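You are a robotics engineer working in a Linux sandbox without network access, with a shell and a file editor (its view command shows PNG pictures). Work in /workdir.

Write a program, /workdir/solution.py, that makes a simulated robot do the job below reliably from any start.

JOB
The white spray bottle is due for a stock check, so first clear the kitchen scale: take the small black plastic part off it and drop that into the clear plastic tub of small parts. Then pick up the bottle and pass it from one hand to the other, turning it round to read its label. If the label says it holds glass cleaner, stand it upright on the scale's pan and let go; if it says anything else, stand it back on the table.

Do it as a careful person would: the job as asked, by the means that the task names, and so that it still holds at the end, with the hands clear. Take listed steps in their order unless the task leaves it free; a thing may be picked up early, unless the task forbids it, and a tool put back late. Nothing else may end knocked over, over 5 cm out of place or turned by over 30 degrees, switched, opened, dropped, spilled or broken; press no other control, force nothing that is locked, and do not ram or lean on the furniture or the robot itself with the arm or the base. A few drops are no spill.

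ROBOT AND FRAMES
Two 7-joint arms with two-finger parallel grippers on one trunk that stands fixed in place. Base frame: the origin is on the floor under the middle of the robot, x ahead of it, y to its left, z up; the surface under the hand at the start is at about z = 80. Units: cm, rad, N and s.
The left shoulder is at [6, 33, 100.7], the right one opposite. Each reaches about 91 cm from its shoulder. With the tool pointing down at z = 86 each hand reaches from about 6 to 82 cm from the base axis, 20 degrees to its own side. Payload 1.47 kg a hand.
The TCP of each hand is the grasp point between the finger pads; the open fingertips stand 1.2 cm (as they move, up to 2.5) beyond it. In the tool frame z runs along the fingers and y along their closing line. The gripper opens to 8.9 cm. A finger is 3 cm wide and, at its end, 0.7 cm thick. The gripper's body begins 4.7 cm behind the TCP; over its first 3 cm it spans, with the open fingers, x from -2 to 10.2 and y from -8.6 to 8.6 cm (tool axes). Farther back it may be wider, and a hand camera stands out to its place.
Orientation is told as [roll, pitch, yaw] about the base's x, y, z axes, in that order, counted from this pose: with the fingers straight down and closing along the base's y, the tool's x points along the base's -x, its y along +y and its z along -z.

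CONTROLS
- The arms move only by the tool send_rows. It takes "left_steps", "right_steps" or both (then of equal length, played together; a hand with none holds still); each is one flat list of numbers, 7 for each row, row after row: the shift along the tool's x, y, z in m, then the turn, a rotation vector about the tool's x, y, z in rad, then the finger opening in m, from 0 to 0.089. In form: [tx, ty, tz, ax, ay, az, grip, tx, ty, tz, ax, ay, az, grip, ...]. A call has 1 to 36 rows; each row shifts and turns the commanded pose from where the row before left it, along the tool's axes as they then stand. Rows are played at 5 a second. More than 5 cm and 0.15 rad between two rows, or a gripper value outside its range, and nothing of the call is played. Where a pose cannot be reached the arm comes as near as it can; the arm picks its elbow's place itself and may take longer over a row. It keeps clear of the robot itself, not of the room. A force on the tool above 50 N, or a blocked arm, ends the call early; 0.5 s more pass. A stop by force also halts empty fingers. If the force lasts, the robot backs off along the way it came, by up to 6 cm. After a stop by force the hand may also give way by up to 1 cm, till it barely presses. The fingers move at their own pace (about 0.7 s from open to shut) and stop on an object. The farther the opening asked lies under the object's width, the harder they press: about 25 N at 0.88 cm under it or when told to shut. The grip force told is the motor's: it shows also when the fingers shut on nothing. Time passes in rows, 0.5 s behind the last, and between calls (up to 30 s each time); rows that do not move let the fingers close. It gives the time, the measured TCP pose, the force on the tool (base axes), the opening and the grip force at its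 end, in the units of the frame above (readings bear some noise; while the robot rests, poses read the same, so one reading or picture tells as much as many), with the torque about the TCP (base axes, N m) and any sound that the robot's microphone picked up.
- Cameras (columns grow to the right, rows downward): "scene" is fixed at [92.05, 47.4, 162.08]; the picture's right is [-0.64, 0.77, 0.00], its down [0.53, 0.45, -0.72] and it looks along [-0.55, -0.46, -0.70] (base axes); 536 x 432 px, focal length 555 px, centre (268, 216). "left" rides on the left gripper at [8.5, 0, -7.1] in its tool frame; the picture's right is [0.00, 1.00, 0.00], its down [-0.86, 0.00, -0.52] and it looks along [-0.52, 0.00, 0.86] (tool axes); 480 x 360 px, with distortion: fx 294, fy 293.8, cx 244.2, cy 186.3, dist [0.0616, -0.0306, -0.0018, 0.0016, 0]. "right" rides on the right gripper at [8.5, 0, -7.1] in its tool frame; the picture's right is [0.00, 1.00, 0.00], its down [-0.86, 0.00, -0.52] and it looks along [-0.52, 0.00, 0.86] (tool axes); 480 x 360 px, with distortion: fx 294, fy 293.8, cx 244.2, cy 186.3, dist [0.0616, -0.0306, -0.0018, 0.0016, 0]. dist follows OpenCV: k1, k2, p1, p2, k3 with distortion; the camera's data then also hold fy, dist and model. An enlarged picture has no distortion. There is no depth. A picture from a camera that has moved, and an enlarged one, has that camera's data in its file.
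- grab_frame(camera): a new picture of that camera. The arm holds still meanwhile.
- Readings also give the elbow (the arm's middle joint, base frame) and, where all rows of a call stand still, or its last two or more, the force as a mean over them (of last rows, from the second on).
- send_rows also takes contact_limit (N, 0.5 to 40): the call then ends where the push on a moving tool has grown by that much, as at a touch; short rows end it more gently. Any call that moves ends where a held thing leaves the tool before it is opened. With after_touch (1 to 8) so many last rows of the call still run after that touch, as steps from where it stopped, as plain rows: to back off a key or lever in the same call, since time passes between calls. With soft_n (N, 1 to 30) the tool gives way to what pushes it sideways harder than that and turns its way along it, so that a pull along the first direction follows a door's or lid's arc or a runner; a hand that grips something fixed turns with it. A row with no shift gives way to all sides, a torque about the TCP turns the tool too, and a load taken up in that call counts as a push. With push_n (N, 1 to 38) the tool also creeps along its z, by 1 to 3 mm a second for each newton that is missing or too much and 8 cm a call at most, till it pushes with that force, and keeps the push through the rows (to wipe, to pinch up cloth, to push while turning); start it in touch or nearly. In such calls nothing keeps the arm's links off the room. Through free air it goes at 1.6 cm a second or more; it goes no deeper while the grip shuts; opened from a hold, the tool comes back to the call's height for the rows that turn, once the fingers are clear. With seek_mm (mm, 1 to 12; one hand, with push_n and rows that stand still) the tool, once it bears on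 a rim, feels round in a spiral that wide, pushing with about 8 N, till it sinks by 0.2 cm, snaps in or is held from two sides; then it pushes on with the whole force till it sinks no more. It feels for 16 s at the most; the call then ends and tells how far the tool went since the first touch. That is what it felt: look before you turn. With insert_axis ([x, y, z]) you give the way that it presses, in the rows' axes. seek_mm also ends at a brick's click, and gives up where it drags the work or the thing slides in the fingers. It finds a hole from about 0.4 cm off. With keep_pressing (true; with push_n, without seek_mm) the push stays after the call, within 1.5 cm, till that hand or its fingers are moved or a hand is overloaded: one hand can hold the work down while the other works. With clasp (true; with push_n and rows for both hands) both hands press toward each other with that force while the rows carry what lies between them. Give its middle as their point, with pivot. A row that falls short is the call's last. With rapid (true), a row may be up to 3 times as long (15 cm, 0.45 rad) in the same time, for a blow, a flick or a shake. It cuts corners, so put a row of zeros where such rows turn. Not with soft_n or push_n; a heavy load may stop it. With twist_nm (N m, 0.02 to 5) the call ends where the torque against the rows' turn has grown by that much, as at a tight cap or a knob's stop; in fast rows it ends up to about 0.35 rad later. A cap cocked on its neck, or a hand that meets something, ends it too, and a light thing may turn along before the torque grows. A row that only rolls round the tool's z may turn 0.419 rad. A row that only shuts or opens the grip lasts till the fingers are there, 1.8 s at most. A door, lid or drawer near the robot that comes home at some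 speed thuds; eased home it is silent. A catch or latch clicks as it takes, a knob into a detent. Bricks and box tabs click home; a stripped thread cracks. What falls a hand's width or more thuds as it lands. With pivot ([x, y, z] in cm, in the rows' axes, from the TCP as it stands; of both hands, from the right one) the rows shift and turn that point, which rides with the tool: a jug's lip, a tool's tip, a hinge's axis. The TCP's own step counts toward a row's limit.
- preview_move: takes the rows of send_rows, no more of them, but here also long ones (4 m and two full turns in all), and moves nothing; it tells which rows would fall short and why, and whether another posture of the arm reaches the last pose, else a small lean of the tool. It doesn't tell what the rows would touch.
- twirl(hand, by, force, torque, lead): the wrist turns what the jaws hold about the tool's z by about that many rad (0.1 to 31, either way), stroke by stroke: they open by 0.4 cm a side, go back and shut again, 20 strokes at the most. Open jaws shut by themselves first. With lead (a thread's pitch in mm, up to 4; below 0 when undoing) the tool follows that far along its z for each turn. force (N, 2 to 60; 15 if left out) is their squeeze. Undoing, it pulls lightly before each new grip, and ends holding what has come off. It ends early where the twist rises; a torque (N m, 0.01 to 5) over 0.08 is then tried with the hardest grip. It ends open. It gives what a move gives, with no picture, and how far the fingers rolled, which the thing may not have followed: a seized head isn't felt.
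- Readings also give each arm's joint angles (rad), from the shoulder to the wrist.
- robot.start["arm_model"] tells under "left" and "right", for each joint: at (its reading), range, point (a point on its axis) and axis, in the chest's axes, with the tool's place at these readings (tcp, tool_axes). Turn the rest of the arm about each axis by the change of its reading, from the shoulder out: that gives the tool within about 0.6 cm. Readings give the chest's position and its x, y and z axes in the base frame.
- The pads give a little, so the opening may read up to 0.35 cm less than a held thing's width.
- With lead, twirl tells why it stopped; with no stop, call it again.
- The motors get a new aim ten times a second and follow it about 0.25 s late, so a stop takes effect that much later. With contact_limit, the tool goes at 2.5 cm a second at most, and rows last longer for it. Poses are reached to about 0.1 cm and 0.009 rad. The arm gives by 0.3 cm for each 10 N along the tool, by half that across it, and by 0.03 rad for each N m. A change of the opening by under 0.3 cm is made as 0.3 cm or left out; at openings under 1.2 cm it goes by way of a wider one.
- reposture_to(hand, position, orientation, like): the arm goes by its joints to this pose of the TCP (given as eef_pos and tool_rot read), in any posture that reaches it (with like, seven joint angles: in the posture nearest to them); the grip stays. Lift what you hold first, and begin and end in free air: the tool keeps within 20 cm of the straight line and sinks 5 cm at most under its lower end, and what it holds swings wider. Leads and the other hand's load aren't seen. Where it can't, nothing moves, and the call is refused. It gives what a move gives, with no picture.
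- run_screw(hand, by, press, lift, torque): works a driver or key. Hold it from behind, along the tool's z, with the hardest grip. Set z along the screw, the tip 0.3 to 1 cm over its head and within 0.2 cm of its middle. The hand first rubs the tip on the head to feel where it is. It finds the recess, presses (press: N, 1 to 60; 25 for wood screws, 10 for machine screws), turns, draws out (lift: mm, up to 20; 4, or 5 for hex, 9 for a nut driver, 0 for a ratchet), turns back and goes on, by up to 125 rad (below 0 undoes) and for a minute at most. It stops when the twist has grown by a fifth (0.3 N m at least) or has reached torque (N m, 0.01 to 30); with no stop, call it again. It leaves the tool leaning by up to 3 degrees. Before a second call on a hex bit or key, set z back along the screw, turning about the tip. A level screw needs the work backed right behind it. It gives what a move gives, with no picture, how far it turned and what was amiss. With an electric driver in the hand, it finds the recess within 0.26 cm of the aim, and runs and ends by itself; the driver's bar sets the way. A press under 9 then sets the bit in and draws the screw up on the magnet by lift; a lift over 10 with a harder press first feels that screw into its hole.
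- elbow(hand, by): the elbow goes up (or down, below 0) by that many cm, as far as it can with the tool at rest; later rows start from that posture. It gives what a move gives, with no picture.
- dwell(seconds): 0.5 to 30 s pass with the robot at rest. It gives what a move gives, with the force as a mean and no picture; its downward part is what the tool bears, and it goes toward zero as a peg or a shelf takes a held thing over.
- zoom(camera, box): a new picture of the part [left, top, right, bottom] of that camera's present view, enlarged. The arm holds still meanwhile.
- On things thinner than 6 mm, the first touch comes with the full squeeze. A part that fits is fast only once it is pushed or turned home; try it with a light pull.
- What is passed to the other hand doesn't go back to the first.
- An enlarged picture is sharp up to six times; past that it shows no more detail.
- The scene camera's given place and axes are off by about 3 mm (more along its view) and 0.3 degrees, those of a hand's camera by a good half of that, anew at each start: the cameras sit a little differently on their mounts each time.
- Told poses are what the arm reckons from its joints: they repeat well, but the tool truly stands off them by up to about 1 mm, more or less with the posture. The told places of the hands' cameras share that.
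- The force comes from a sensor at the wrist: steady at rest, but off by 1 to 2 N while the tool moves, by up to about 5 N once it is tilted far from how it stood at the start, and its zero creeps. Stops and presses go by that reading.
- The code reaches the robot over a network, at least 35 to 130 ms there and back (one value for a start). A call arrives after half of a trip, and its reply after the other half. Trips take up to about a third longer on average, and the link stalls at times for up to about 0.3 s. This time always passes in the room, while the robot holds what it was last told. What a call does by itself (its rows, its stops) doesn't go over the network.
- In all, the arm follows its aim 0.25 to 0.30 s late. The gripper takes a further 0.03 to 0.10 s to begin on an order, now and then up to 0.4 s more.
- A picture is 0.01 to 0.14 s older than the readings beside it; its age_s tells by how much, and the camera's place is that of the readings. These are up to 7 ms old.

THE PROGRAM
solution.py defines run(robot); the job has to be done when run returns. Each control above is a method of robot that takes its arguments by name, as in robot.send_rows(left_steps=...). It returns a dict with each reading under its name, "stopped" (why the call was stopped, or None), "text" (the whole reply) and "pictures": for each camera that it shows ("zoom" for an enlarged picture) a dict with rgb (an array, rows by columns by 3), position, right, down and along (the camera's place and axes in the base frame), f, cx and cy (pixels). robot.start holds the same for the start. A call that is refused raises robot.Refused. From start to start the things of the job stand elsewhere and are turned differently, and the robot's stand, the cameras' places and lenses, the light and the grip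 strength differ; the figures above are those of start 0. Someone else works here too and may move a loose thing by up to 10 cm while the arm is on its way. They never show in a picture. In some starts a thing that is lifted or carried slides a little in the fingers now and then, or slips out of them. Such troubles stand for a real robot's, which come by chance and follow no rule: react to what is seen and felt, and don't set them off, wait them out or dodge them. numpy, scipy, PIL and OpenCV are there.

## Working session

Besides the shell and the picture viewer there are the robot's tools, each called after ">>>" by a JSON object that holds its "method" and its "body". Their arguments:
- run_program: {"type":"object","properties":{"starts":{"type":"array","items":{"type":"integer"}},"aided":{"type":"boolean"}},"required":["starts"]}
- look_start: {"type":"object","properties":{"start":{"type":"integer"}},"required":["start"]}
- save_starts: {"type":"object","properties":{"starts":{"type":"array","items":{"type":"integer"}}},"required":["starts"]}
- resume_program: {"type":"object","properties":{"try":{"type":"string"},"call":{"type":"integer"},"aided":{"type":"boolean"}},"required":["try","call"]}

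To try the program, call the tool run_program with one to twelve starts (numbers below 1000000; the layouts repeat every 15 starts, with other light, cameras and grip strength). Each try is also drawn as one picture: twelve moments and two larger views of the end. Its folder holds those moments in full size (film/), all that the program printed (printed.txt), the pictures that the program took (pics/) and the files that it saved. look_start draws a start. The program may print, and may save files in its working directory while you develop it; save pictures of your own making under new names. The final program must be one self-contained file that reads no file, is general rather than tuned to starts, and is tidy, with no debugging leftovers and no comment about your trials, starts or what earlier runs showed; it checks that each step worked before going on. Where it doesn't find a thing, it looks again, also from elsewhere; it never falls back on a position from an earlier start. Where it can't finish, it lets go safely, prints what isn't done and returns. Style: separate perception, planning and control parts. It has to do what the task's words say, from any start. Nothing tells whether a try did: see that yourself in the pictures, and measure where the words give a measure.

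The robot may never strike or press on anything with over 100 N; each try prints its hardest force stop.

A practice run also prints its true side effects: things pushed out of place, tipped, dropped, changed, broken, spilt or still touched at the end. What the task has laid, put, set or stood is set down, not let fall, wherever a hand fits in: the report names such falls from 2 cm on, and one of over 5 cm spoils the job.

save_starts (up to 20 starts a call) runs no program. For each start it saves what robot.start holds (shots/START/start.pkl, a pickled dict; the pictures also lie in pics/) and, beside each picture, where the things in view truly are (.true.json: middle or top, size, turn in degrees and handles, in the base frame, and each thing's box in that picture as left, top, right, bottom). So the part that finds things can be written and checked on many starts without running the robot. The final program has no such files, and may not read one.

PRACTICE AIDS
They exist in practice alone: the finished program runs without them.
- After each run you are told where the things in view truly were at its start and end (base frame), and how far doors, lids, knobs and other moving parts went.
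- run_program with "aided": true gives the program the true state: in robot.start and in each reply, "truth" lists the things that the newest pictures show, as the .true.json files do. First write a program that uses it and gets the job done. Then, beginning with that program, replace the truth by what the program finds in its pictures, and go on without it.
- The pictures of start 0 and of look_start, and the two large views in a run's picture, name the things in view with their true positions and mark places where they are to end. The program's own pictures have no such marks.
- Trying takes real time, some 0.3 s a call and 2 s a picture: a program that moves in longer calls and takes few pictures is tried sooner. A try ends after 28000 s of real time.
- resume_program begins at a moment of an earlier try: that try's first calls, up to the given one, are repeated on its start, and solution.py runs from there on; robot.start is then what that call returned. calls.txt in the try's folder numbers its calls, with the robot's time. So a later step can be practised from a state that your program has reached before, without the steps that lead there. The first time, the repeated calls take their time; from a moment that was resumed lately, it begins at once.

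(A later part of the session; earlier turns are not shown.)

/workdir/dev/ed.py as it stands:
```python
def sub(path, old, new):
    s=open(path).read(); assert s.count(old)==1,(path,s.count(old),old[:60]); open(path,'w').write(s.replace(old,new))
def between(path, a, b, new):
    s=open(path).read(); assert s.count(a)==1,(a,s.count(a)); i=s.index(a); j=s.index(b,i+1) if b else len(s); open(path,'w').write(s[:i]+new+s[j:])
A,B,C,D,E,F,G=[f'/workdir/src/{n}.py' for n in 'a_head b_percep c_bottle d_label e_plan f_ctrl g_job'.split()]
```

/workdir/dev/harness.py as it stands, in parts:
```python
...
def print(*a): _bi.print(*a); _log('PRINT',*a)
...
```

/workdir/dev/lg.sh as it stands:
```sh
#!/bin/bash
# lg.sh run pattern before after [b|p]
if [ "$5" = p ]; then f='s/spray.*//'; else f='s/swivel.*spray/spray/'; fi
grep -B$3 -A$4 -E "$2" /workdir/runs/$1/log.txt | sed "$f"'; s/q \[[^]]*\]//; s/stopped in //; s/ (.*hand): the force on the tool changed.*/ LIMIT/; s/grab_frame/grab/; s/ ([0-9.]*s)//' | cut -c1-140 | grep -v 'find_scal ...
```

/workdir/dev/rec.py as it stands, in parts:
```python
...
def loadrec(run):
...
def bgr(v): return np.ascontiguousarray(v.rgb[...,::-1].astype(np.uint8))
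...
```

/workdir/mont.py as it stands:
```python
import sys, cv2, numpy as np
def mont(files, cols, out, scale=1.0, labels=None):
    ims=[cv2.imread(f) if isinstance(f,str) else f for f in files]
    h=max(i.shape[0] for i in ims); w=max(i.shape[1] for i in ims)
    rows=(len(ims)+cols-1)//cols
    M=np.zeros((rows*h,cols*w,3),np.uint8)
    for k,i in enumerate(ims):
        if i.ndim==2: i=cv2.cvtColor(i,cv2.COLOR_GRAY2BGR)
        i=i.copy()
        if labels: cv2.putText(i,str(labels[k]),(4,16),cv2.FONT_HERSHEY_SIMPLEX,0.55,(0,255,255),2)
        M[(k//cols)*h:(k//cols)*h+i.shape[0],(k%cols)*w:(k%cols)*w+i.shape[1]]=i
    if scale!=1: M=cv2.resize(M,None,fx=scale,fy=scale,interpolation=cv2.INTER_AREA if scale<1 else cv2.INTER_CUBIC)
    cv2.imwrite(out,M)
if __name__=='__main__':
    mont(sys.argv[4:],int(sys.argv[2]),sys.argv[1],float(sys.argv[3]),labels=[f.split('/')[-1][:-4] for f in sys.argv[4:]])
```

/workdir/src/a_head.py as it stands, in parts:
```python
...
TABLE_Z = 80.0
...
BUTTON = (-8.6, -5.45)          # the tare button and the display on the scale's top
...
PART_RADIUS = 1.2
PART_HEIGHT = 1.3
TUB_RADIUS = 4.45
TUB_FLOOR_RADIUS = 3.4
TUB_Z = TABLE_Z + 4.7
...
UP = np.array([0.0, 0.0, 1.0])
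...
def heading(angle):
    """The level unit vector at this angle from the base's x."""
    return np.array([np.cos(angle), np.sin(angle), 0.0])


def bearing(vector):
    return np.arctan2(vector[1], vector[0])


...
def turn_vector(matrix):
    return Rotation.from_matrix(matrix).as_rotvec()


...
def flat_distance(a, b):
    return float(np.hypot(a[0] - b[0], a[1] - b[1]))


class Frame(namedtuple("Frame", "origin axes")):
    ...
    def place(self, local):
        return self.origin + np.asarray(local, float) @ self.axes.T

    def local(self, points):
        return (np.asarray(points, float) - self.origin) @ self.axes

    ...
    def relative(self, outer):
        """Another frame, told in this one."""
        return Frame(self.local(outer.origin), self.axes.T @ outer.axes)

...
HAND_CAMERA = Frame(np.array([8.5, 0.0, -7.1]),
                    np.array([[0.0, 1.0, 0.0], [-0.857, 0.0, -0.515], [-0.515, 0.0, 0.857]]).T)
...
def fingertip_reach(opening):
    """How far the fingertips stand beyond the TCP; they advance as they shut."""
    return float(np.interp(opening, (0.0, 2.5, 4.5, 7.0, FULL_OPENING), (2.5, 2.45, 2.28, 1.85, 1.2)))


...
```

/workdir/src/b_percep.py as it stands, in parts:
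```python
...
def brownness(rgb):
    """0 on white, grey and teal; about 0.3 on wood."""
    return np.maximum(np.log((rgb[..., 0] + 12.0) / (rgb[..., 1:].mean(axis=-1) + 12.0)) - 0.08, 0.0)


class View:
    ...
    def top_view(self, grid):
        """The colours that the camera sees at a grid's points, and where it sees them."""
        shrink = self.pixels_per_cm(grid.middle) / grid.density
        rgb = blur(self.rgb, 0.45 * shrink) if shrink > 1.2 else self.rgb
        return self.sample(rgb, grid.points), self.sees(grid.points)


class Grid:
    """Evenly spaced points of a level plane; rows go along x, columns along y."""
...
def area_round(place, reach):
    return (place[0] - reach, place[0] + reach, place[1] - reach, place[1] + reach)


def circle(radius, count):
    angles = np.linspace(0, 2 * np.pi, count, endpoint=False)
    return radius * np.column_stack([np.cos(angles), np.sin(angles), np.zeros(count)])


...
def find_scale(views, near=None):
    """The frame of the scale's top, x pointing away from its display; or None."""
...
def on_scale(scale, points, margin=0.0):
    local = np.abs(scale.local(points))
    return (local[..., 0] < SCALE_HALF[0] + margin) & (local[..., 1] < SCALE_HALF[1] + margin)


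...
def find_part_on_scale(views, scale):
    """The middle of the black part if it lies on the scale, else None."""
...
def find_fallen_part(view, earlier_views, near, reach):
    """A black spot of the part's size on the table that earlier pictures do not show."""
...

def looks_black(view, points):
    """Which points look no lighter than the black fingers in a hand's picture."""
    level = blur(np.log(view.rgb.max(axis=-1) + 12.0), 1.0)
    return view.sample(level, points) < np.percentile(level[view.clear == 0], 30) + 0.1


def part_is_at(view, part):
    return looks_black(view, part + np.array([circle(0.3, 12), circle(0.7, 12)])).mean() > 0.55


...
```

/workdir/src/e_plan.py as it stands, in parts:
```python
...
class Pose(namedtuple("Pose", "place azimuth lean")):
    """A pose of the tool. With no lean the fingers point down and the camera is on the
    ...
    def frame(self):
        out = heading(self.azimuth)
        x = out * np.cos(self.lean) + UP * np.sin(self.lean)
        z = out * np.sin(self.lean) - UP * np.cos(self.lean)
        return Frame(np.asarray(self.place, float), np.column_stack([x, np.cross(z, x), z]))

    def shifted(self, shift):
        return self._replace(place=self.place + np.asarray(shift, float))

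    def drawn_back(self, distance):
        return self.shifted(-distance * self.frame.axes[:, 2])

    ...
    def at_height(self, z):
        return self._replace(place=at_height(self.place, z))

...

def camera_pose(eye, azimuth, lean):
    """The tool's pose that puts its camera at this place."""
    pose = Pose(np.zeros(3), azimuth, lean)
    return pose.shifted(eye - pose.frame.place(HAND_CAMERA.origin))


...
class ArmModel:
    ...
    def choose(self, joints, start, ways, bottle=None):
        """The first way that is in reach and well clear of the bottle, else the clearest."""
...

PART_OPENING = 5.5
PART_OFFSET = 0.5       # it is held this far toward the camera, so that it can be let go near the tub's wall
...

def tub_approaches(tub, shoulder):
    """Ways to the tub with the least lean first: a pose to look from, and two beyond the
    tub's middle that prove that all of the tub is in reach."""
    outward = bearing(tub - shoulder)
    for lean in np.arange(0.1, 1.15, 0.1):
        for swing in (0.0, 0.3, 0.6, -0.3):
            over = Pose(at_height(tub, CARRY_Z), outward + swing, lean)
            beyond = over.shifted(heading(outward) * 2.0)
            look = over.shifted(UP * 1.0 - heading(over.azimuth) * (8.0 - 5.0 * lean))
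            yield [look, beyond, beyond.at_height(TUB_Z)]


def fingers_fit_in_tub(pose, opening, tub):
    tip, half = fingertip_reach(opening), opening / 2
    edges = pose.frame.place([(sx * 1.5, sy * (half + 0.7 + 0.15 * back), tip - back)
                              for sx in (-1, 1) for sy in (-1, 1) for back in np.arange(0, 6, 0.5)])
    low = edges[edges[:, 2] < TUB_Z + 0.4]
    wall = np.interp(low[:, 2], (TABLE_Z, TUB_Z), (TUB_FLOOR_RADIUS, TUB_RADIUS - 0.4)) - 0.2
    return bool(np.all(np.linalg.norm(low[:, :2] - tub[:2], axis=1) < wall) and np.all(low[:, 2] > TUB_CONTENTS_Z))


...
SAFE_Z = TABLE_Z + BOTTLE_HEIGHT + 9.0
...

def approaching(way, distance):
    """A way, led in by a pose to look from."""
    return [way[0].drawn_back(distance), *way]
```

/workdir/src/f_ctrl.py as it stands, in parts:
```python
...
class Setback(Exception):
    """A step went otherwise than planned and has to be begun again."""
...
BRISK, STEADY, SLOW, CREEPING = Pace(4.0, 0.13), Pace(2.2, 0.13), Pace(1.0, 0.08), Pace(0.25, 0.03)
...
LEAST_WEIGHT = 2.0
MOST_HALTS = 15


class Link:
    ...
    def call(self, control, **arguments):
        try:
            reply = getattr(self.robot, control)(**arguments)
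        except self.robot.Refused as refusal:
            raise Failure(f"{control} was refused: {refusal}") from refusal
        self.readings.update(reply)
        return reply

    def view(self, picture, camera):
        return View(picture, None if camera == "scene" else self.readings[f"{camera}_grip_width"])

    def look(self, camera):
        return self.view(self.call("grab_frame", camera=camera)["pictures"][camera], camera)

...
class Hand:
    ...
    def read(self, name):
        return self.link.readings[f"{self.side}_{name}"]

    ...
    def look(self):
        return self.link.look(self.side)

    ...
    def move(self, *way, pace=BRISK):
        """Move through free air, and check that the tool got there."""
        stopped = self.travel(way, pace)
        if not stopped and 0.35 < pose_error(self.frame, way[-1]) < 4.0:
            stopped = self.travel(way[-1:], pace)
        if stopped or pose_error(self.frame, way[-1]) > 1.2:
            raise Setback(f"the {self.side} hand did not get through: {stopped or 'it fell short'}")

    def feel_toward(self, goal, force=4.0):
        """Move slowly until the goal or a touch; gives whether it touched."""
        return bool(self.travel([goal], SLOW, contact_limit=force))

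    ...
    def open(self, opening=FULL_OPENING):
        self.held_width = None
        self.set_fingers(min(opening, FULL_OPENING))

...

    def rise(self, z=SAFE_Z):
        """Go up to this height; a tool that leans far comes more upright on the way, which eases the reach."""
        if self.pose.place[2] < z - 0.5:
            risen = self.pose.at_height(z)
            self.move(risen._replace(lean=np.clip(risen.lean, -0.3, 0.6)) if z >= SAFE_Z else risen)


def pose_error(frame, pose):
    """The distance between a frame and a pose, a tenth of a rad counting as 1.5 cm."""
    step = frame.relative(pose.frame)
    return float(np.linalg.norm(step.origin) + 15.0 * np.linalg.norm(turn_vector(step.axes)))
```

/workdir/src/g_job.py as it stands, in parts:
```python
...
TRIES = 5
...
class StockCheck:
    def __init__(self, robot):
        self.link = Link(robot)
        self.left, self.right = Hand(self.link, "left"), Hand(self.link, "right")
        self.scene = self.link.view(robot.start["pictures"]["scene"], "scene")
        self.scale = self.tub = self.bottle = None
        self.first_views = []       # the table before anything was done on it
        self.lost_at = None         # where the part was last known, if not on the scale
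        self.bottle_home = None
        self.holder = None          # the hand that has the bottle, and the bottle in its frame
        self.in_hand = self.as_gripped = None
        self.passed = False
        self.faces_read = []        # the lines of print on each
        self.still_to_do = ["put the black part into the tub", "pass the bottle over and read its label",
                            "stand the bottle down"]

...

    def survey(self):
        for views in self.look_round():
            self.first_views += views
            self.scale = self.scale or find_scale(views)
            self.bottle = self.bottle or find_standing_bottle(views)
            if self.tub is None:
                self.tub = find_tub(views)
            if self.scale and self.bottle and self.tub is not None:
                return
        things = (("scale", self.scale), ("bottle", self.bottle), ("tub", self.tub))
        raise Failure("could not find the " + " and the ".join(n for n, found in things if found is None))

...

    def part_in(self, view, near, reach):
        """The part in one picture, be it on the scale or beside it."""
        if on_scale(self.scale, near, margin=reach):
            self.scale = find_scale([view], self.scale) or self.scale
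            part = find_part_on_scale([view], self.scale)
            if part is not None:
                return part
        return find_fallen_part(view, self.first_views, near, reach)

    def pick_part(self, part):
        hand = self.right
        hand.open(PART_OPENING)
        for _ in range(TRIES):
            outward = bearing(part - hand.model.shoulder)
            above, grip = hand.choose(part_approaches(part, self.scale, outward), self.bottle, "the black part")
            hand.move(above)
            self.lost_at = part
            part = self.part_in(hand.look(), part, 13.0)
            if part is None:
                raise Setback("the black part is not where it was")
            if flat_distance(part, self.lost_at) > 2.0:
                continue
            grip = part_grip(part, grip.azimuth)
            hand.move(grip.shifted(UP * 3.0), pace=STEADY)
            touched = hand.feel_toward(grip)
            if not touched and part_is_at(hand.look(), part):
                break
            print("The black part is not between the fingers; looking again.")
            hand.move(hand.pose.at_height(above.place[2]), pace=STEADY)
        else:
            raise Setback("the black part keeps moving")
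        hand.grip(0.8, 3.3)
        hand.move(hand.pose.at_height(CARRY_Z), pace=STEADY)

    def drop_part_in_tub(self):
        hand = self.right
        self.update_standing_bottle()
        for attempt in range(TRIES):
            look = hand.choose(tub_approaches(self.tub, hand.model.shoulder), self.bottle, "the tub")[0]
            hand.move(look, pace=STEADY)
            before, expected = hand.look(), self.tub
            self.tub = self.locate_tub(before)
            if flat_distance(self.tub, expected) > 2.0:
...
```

View /workdir/runs/023_start81/film.png

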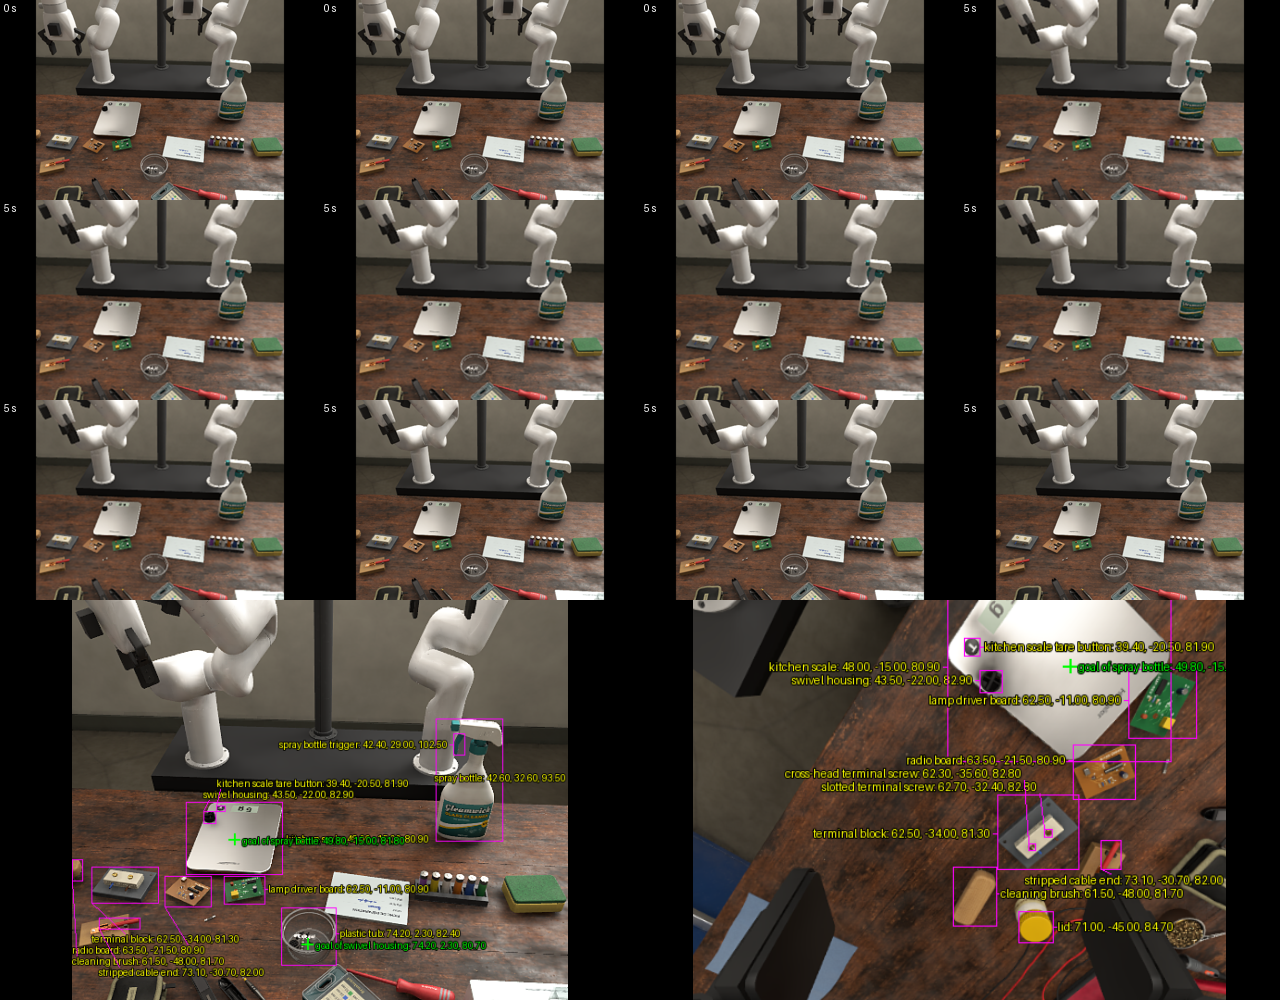

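```bash
cd /workdir && cat > /tmp/t.py <<'E'
exec(open('/workdir/dev/rec.py').read())
ims=[]
for run,ks in (('023_start77',(10,11,12)),('023_start78',(6,7,8)),('023_start76',(-1,)),('023_start80',(-1,)),('023_start77',(6,))):
    V,R=loadrec(run)
    ims+=[bgr(V[k]) for k in ks]
cv2.imwrite('view/a.png',np.vstack([np.hstack(ims[i:i+3]) for i in range(0,len(ims),3)]))
E
python /tmp/t.py; dev/lg.sh 013_start63 'slipped' 5 10 p
```

```text
24 send r t 32.6 [46.96, -11.23, 84.55]  F [0.0, -0.1, -0.2] w 5.48 
25 grab right view 9 swivel [47.4, -10.8, 82.9] -93.0 0 
   part_is_at True
26 send r t 34.1 [47.0, -11.24, 84.68]  F [0.3, -0.2, 2.7] w 2.32 
27 send r t 35.3 [46.92, -11.24, 88.8]  F [0.2, -0.2, 0.0] w 0.0 row 3 (right hand): the held thing left the tool; the commanded pose is now
PRINT Trying again: it slipped out of the right hand.
28 send r t 36.3 [46.92, -11.26, 90.9]  F [0.2, 0.0, -0.2] w 0.0 
29 send r t 37.7 [46.92, -11.26, 90.88]  F [0.1, 0.2, -0.2] w 5.52 
30 send r t 39.5 [43.75, -12.93, 96.56]  F [0.8, 0.8, -0.1] w 5.52 
31 grab right view 10 swivel [49.0, -10.1, 83.0] -20.0 92 
   find_scale [ 43.  -10.1  81.8] yaw -0.4 tilt 0.0
   find_part_on_scale [ 48.9  -10.2   82.45]
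32 send r t 41.1 [43.76, -12.92, 96.53]  F [1.0, 0.8, -0.1] w 5.52 
33 send r t 42.9 [48.53, -10.34, 92.56]  F [0.1, 0.0, 0.2] w 5.52 
34 grab right view 11 swivel [49.0, -10.1, 83.0] -20.0 92 
   find_scale [ 42.9 -10.1  81.8] yaw 0.0 tilt 0.0
```

View /workdir/view/a.png

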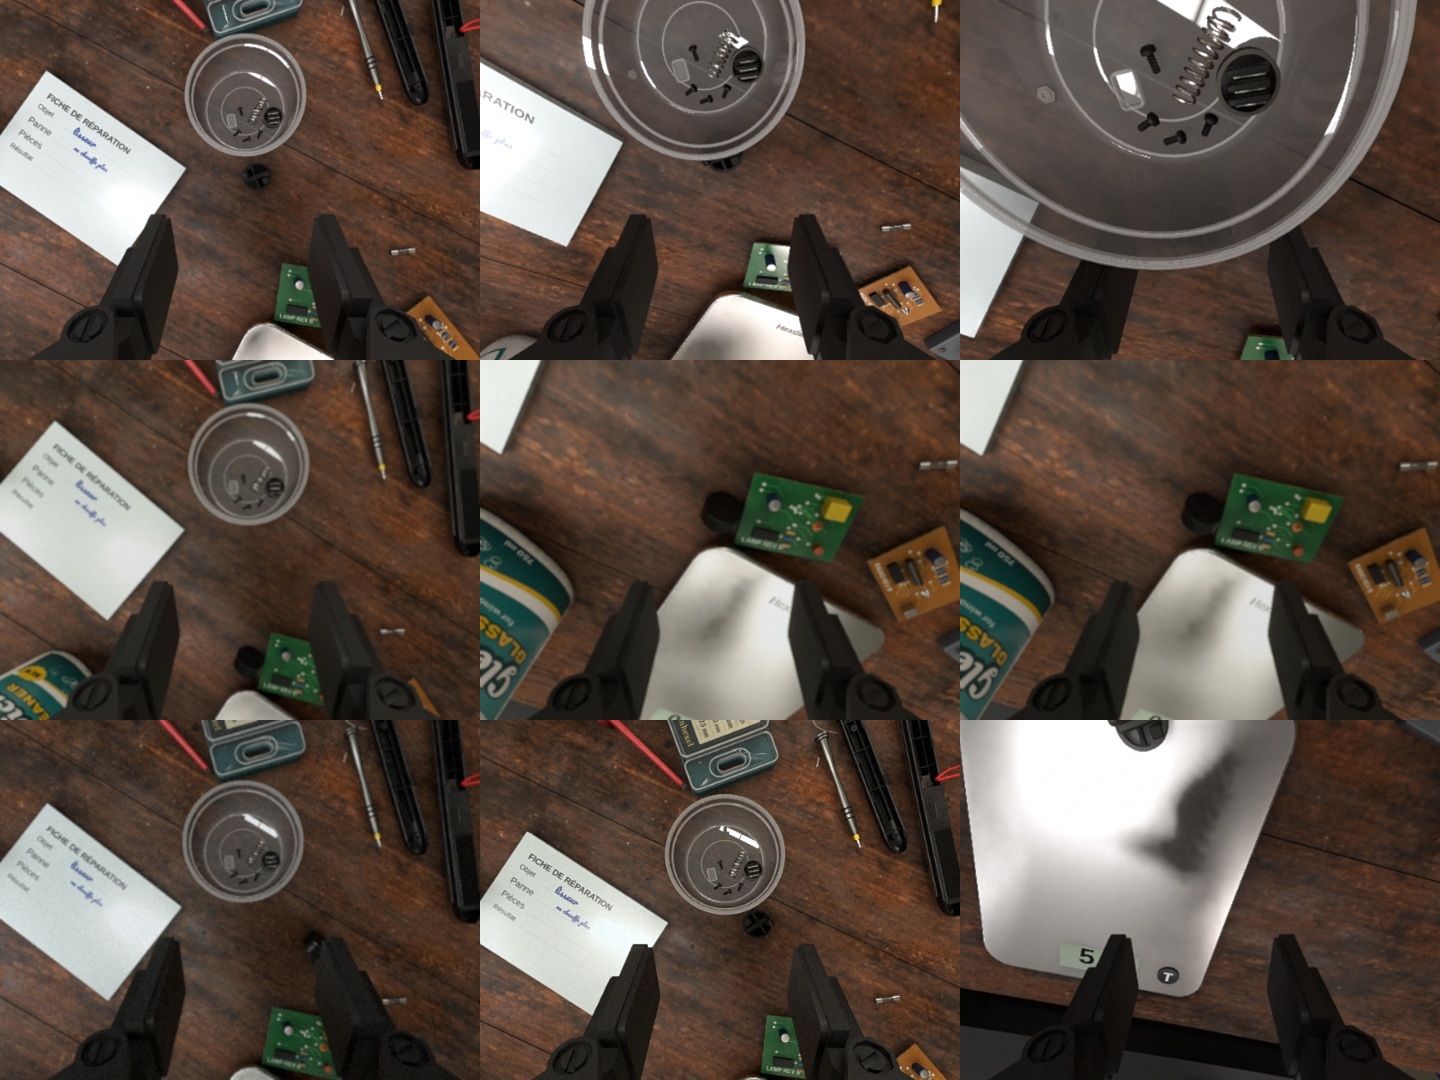

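```bash
cd /workdir && python - <<'E'
exec(open('dev/ed.py').read())
between(E,'PART_OPENING = 5.5','def tub_approaches','''PART_OPENING = 4.6
FINGER_HALF_WIDTH = 1.5
TIP_CLEARANCE = 0.3
TUB_CONTENTS_Z = TABLE_Z + 1.7
CARRY_Z = TUB_Z + 4.2


def part_grip(part, azimuth, lean):
    """Upright fingers hold the part toward the camera, so that it can be let go near the
    tub's wall; leaning ones hold it by their lower corners."""
    pose = Pose(np.zeros(3), azimuth, lean)
    corner = pose.frame.place((-FINGER_HALF_WIDTH, 0.0, fingertip_reach(2 * PART_RADIUS)))
    ahead = np.interp(lean, (0.0, 0.3, 0.6), (2.0, 0.9, 0.5))
    return pose.shifted(part - ahead * heading(azimuth) + UP * (TIP_CLEARANCE - PART_HEIGHT / 2) - corner)


def finger_obstacles(scale, tub, clutter):
    """Points of all that the fingers are to keep off: the tare button, the tub's wall and the clutter."""
    button = [scale.place(circle(radius, 24) + (*BUTTON, 1.0)) for radius in (0.4, 0.8, 1.2)]
    wall = [at_height(tub, z) + circle(np.interp(z, (TABLE_Z, TUB_Z), (TUB_FLOOR_RADIUS, TUB_RADIUS)), 96)
            for z in np.linspace(TABLE_Z + 1.0, TUB_Z, 4)]
    return np.vstack([*button, *wall, clutter])


def part_approaches(part, shoulder, obstacles, tub, failed_grips):
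    """Ways to the part, each a pose to look from and the grip. The best come first: upright,
    off the obstacles, not looking through the tub, and unlike the grips that have failed."""
    outward = bearing(part - shoulder)

    def cost(grip):
        x, y, z = grip.frame.local(obstacles).T
        back = fingertip_reach(PART_OPENING) - z
        hits = (back > 0) & (np.abs(x) < FINGER_HALF_WIDTH + 0.3) & (np.abs(y) < PART_OPENING / 2 + 1.1 + 0.4 * back)
        sight = np.linspace(part, grip.frame.place(HAND_CAMERA.origin), 20)
        hidden = any(flat_distance(point, tub) < TUB_RADIUS + 0.6 and point[2] < TUB_Z + 0.3 for point in sight)
        failures = sum(pose_error(grip.frame, failed) < 4.0 for failed in failed_grips)
        return hits.sum() + 25 * (hidden + failures) + 8.0 * grip.lean + abs(grip.azimuth - outward)

    grips = [part_grip(part, outward + swing, lean)
             for lean in (0.0, 0.3, 0.5, 0.7) for swing in np.linspace(-1.6, 1.6, 11)]
    return (approaching([grip], 8.0) for grip in sorted(grips, key=cost))


''')
sub(E,'(sx * 1.5, sy * (half','(sx * FINGER_HALF_WIDTH, sy * (half')
between(F,'\n\ndef pose_error(frame, pose):',None,'')
sub(E,'''def camera_pose(eye''','''def pose_error(frame, pose):
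    """The distance between a frame and a pose, a tenth of a rad counting as 1.5 cm."""
    step = frame.relative(pose.frame)
    return float(np.linalg.norm(step.origin) + 15.0 * np.linalg.norm(turn_vector(step.axes)))


def approaching(way, distance):
    """A way, led in by a pose to look from."""
    return [way[0].drawn_back(distance), *way]


def camera_pose(eye''')
s=open(E).read(); i=s.rindex('\n\ndef approaching'); open(E,'w').write(s[:i])
sub(B,'''def looks_black(view''','''def find_clutter(view, part):
    """Points of the table round the part at which something other than its wood shows."""
    grid = Grid(area_round(part, 5.0), TABLE_Z + 1.2, 3.0)
    rgb, seen = view.top_view(grid)
    brown = brownness(rgb)
    apart = np.linalg.norm((grid.points - part)[..., :2], axis=-1) > PART_RADIUS + 0.6
    return grid.points[seen & apart & (brown < 0.4 * np.percentile(brown, 75))]


def looks_black(view''')
between(G,'    def part_in(self','    def drop_part_in_tub','''    def part_in(self, view, near, reach):
        """The part in one picture, be it on the scale or beside it."""
        if on_scale(self.scale, near, margin=reach):
            self.scale = find_scale([view], self.scale) or self.scale
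            part = find_part_on_scale([view], self.scale)
            if part is not None:
                return part
        part = find_fallen_part(view, self.first_views, near, reach)
        if part is not None:
            self.clutter = find_clutter(view, part)
        return part

    def pick_part(self, part):
        hand = self.right
        hand.open(PART_OPENING)
        for _ in range(TRIES):
            obstacles = finger_obstacles(self.scale, self.tub, self.clutter)
            ways = part_approaches(part, hand.model.shoulder, obstacles, self.tub, self.failed_grips)
            above, grip = hand.choose(ways, self.bottle, "the black part")
            hand.move(above)
            self.lost_at = part
            part = self.part_in(hand.look(), part, 13.0)
            if part is None:
                raise Setback("the black part is not where it was")
            if flat_distance(part, self.lost_at) > 2.0:
                continue
            grip = part_grip(part, grip.azimuth, grip.lean)
            hand.move(grip.drawn_back(3.0), pace=STEADY)
            blocked = hand.feel_toward(grip) and pose_error(hand.frame, grip) > 0.5
            self.failed_grips.append(grip)
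            if not blocked and part_is_at(hand.look(), part):
                break
            print("The black part is not between the fingers; looking again.")
            hand.move(grip.drawn_back(8.0), pace=STEADY)
        else:
            raise Setback("the fingers do not get round the black part")
        hand.grip(0.8, 3.3)
        hand.move(grip.drawn_back((CARRY_Z - grip.place[2]) / np.cos(grip.lean)), pace=STEADY)

''')
sub(G,'''        self.bottle_home = None
''','''        self.clutter = np.empty((0, 3))
        self.tried_grips = []
        self.bottle_home = None
''')
s=open(G).read().replace('failed_grips','tried_grips'); open(G,'w').write(s)
s=open(E).read().replace('failed_grips','tried_grips').replace('unlike the grips that have failed','unlike the grips that were tried in vain').replace('failures = sum(pose_error(grip.frame, failed) < 4.0 for failed in','repeats = sum(pose_error(grip.frame, tried) < 4.0 for tried in').replace('hidden + failures','hidden + repeats'); open(E,'w').write(s)
sub(F,'''    def rise(self, z=SAFE_Z):''','''    def take_usual_posture(self):
        """If the arm's joints stand far from their usual angles, go to those, high over the table."""
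        if np.abs(self.read("joint angles") - USUAL_JOINTS).max() > 1.5:
            high = self.pose._replace(place=self.model.shoulder + (32.0, 0.0, 24.0))
            self.rise()
            self.move(high)
            self.link.call("reposture_to", hand=self.side, position=high.place.tolist(),
                           orientation=[0.0, 0.0, 0.0], like=USUAL_JOINTS.tolist())
            self.azimuth = np.pi

    def rise(self, z=SAFE_Z):''')
sub(F,'''MOST_HALTS = 15
''','''MOST_HALTS = 15
USUAL_JOINTS = np.array([0.9, -0.4, -0.3, 1.9, -0.1, 1.7, -2.5])    # fingers down, azimuth pi
''')
sub(G,'''    def survey(self):
''','''    def survey(self):
        for hand in (self.left, self.right):
            hand.take_usual_posture()
''')
E
tail -5 src/e_plan.py; tail -8 src/f_ctrl.py; grep -n PART_OFFSET src/*; ./build.sh harness hook_pdrop
```

```text
    headward = bearing(bottle.axes[:, 2])
    for swing in (0.0, 0.7, -0.7, 1.4, -1.4, 2.1, -2.1):
        for azimuth in turns_near(headward, np.pi, near_azimuth)[:3]:
            leans = (-0.3, 0.0) if np.cos(azimuth - headward) > 0 else (0.6, 0.3, 0.0)
            yield from ((azimuth, lean, swing) for lean in leans)
                           orientation=[0.0, 0.0, 0.0], like=USUAL_JOINTS.tolist())
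            self.azimuth = np.pi

    def rise(self, z=SAFE_Z):
        """Go up to this height; a tool that leans far comes more upright on the way, which eases the reach."""
        if self.pose.place[2] < z - 0.5:
            risen = self.pose.at_height(z)
            self.move(risen._replace(lean=np.clip(risen.lean, -0.3, 0.6)) if z >= SAFE_Z else risen)
2044 solution.py
```

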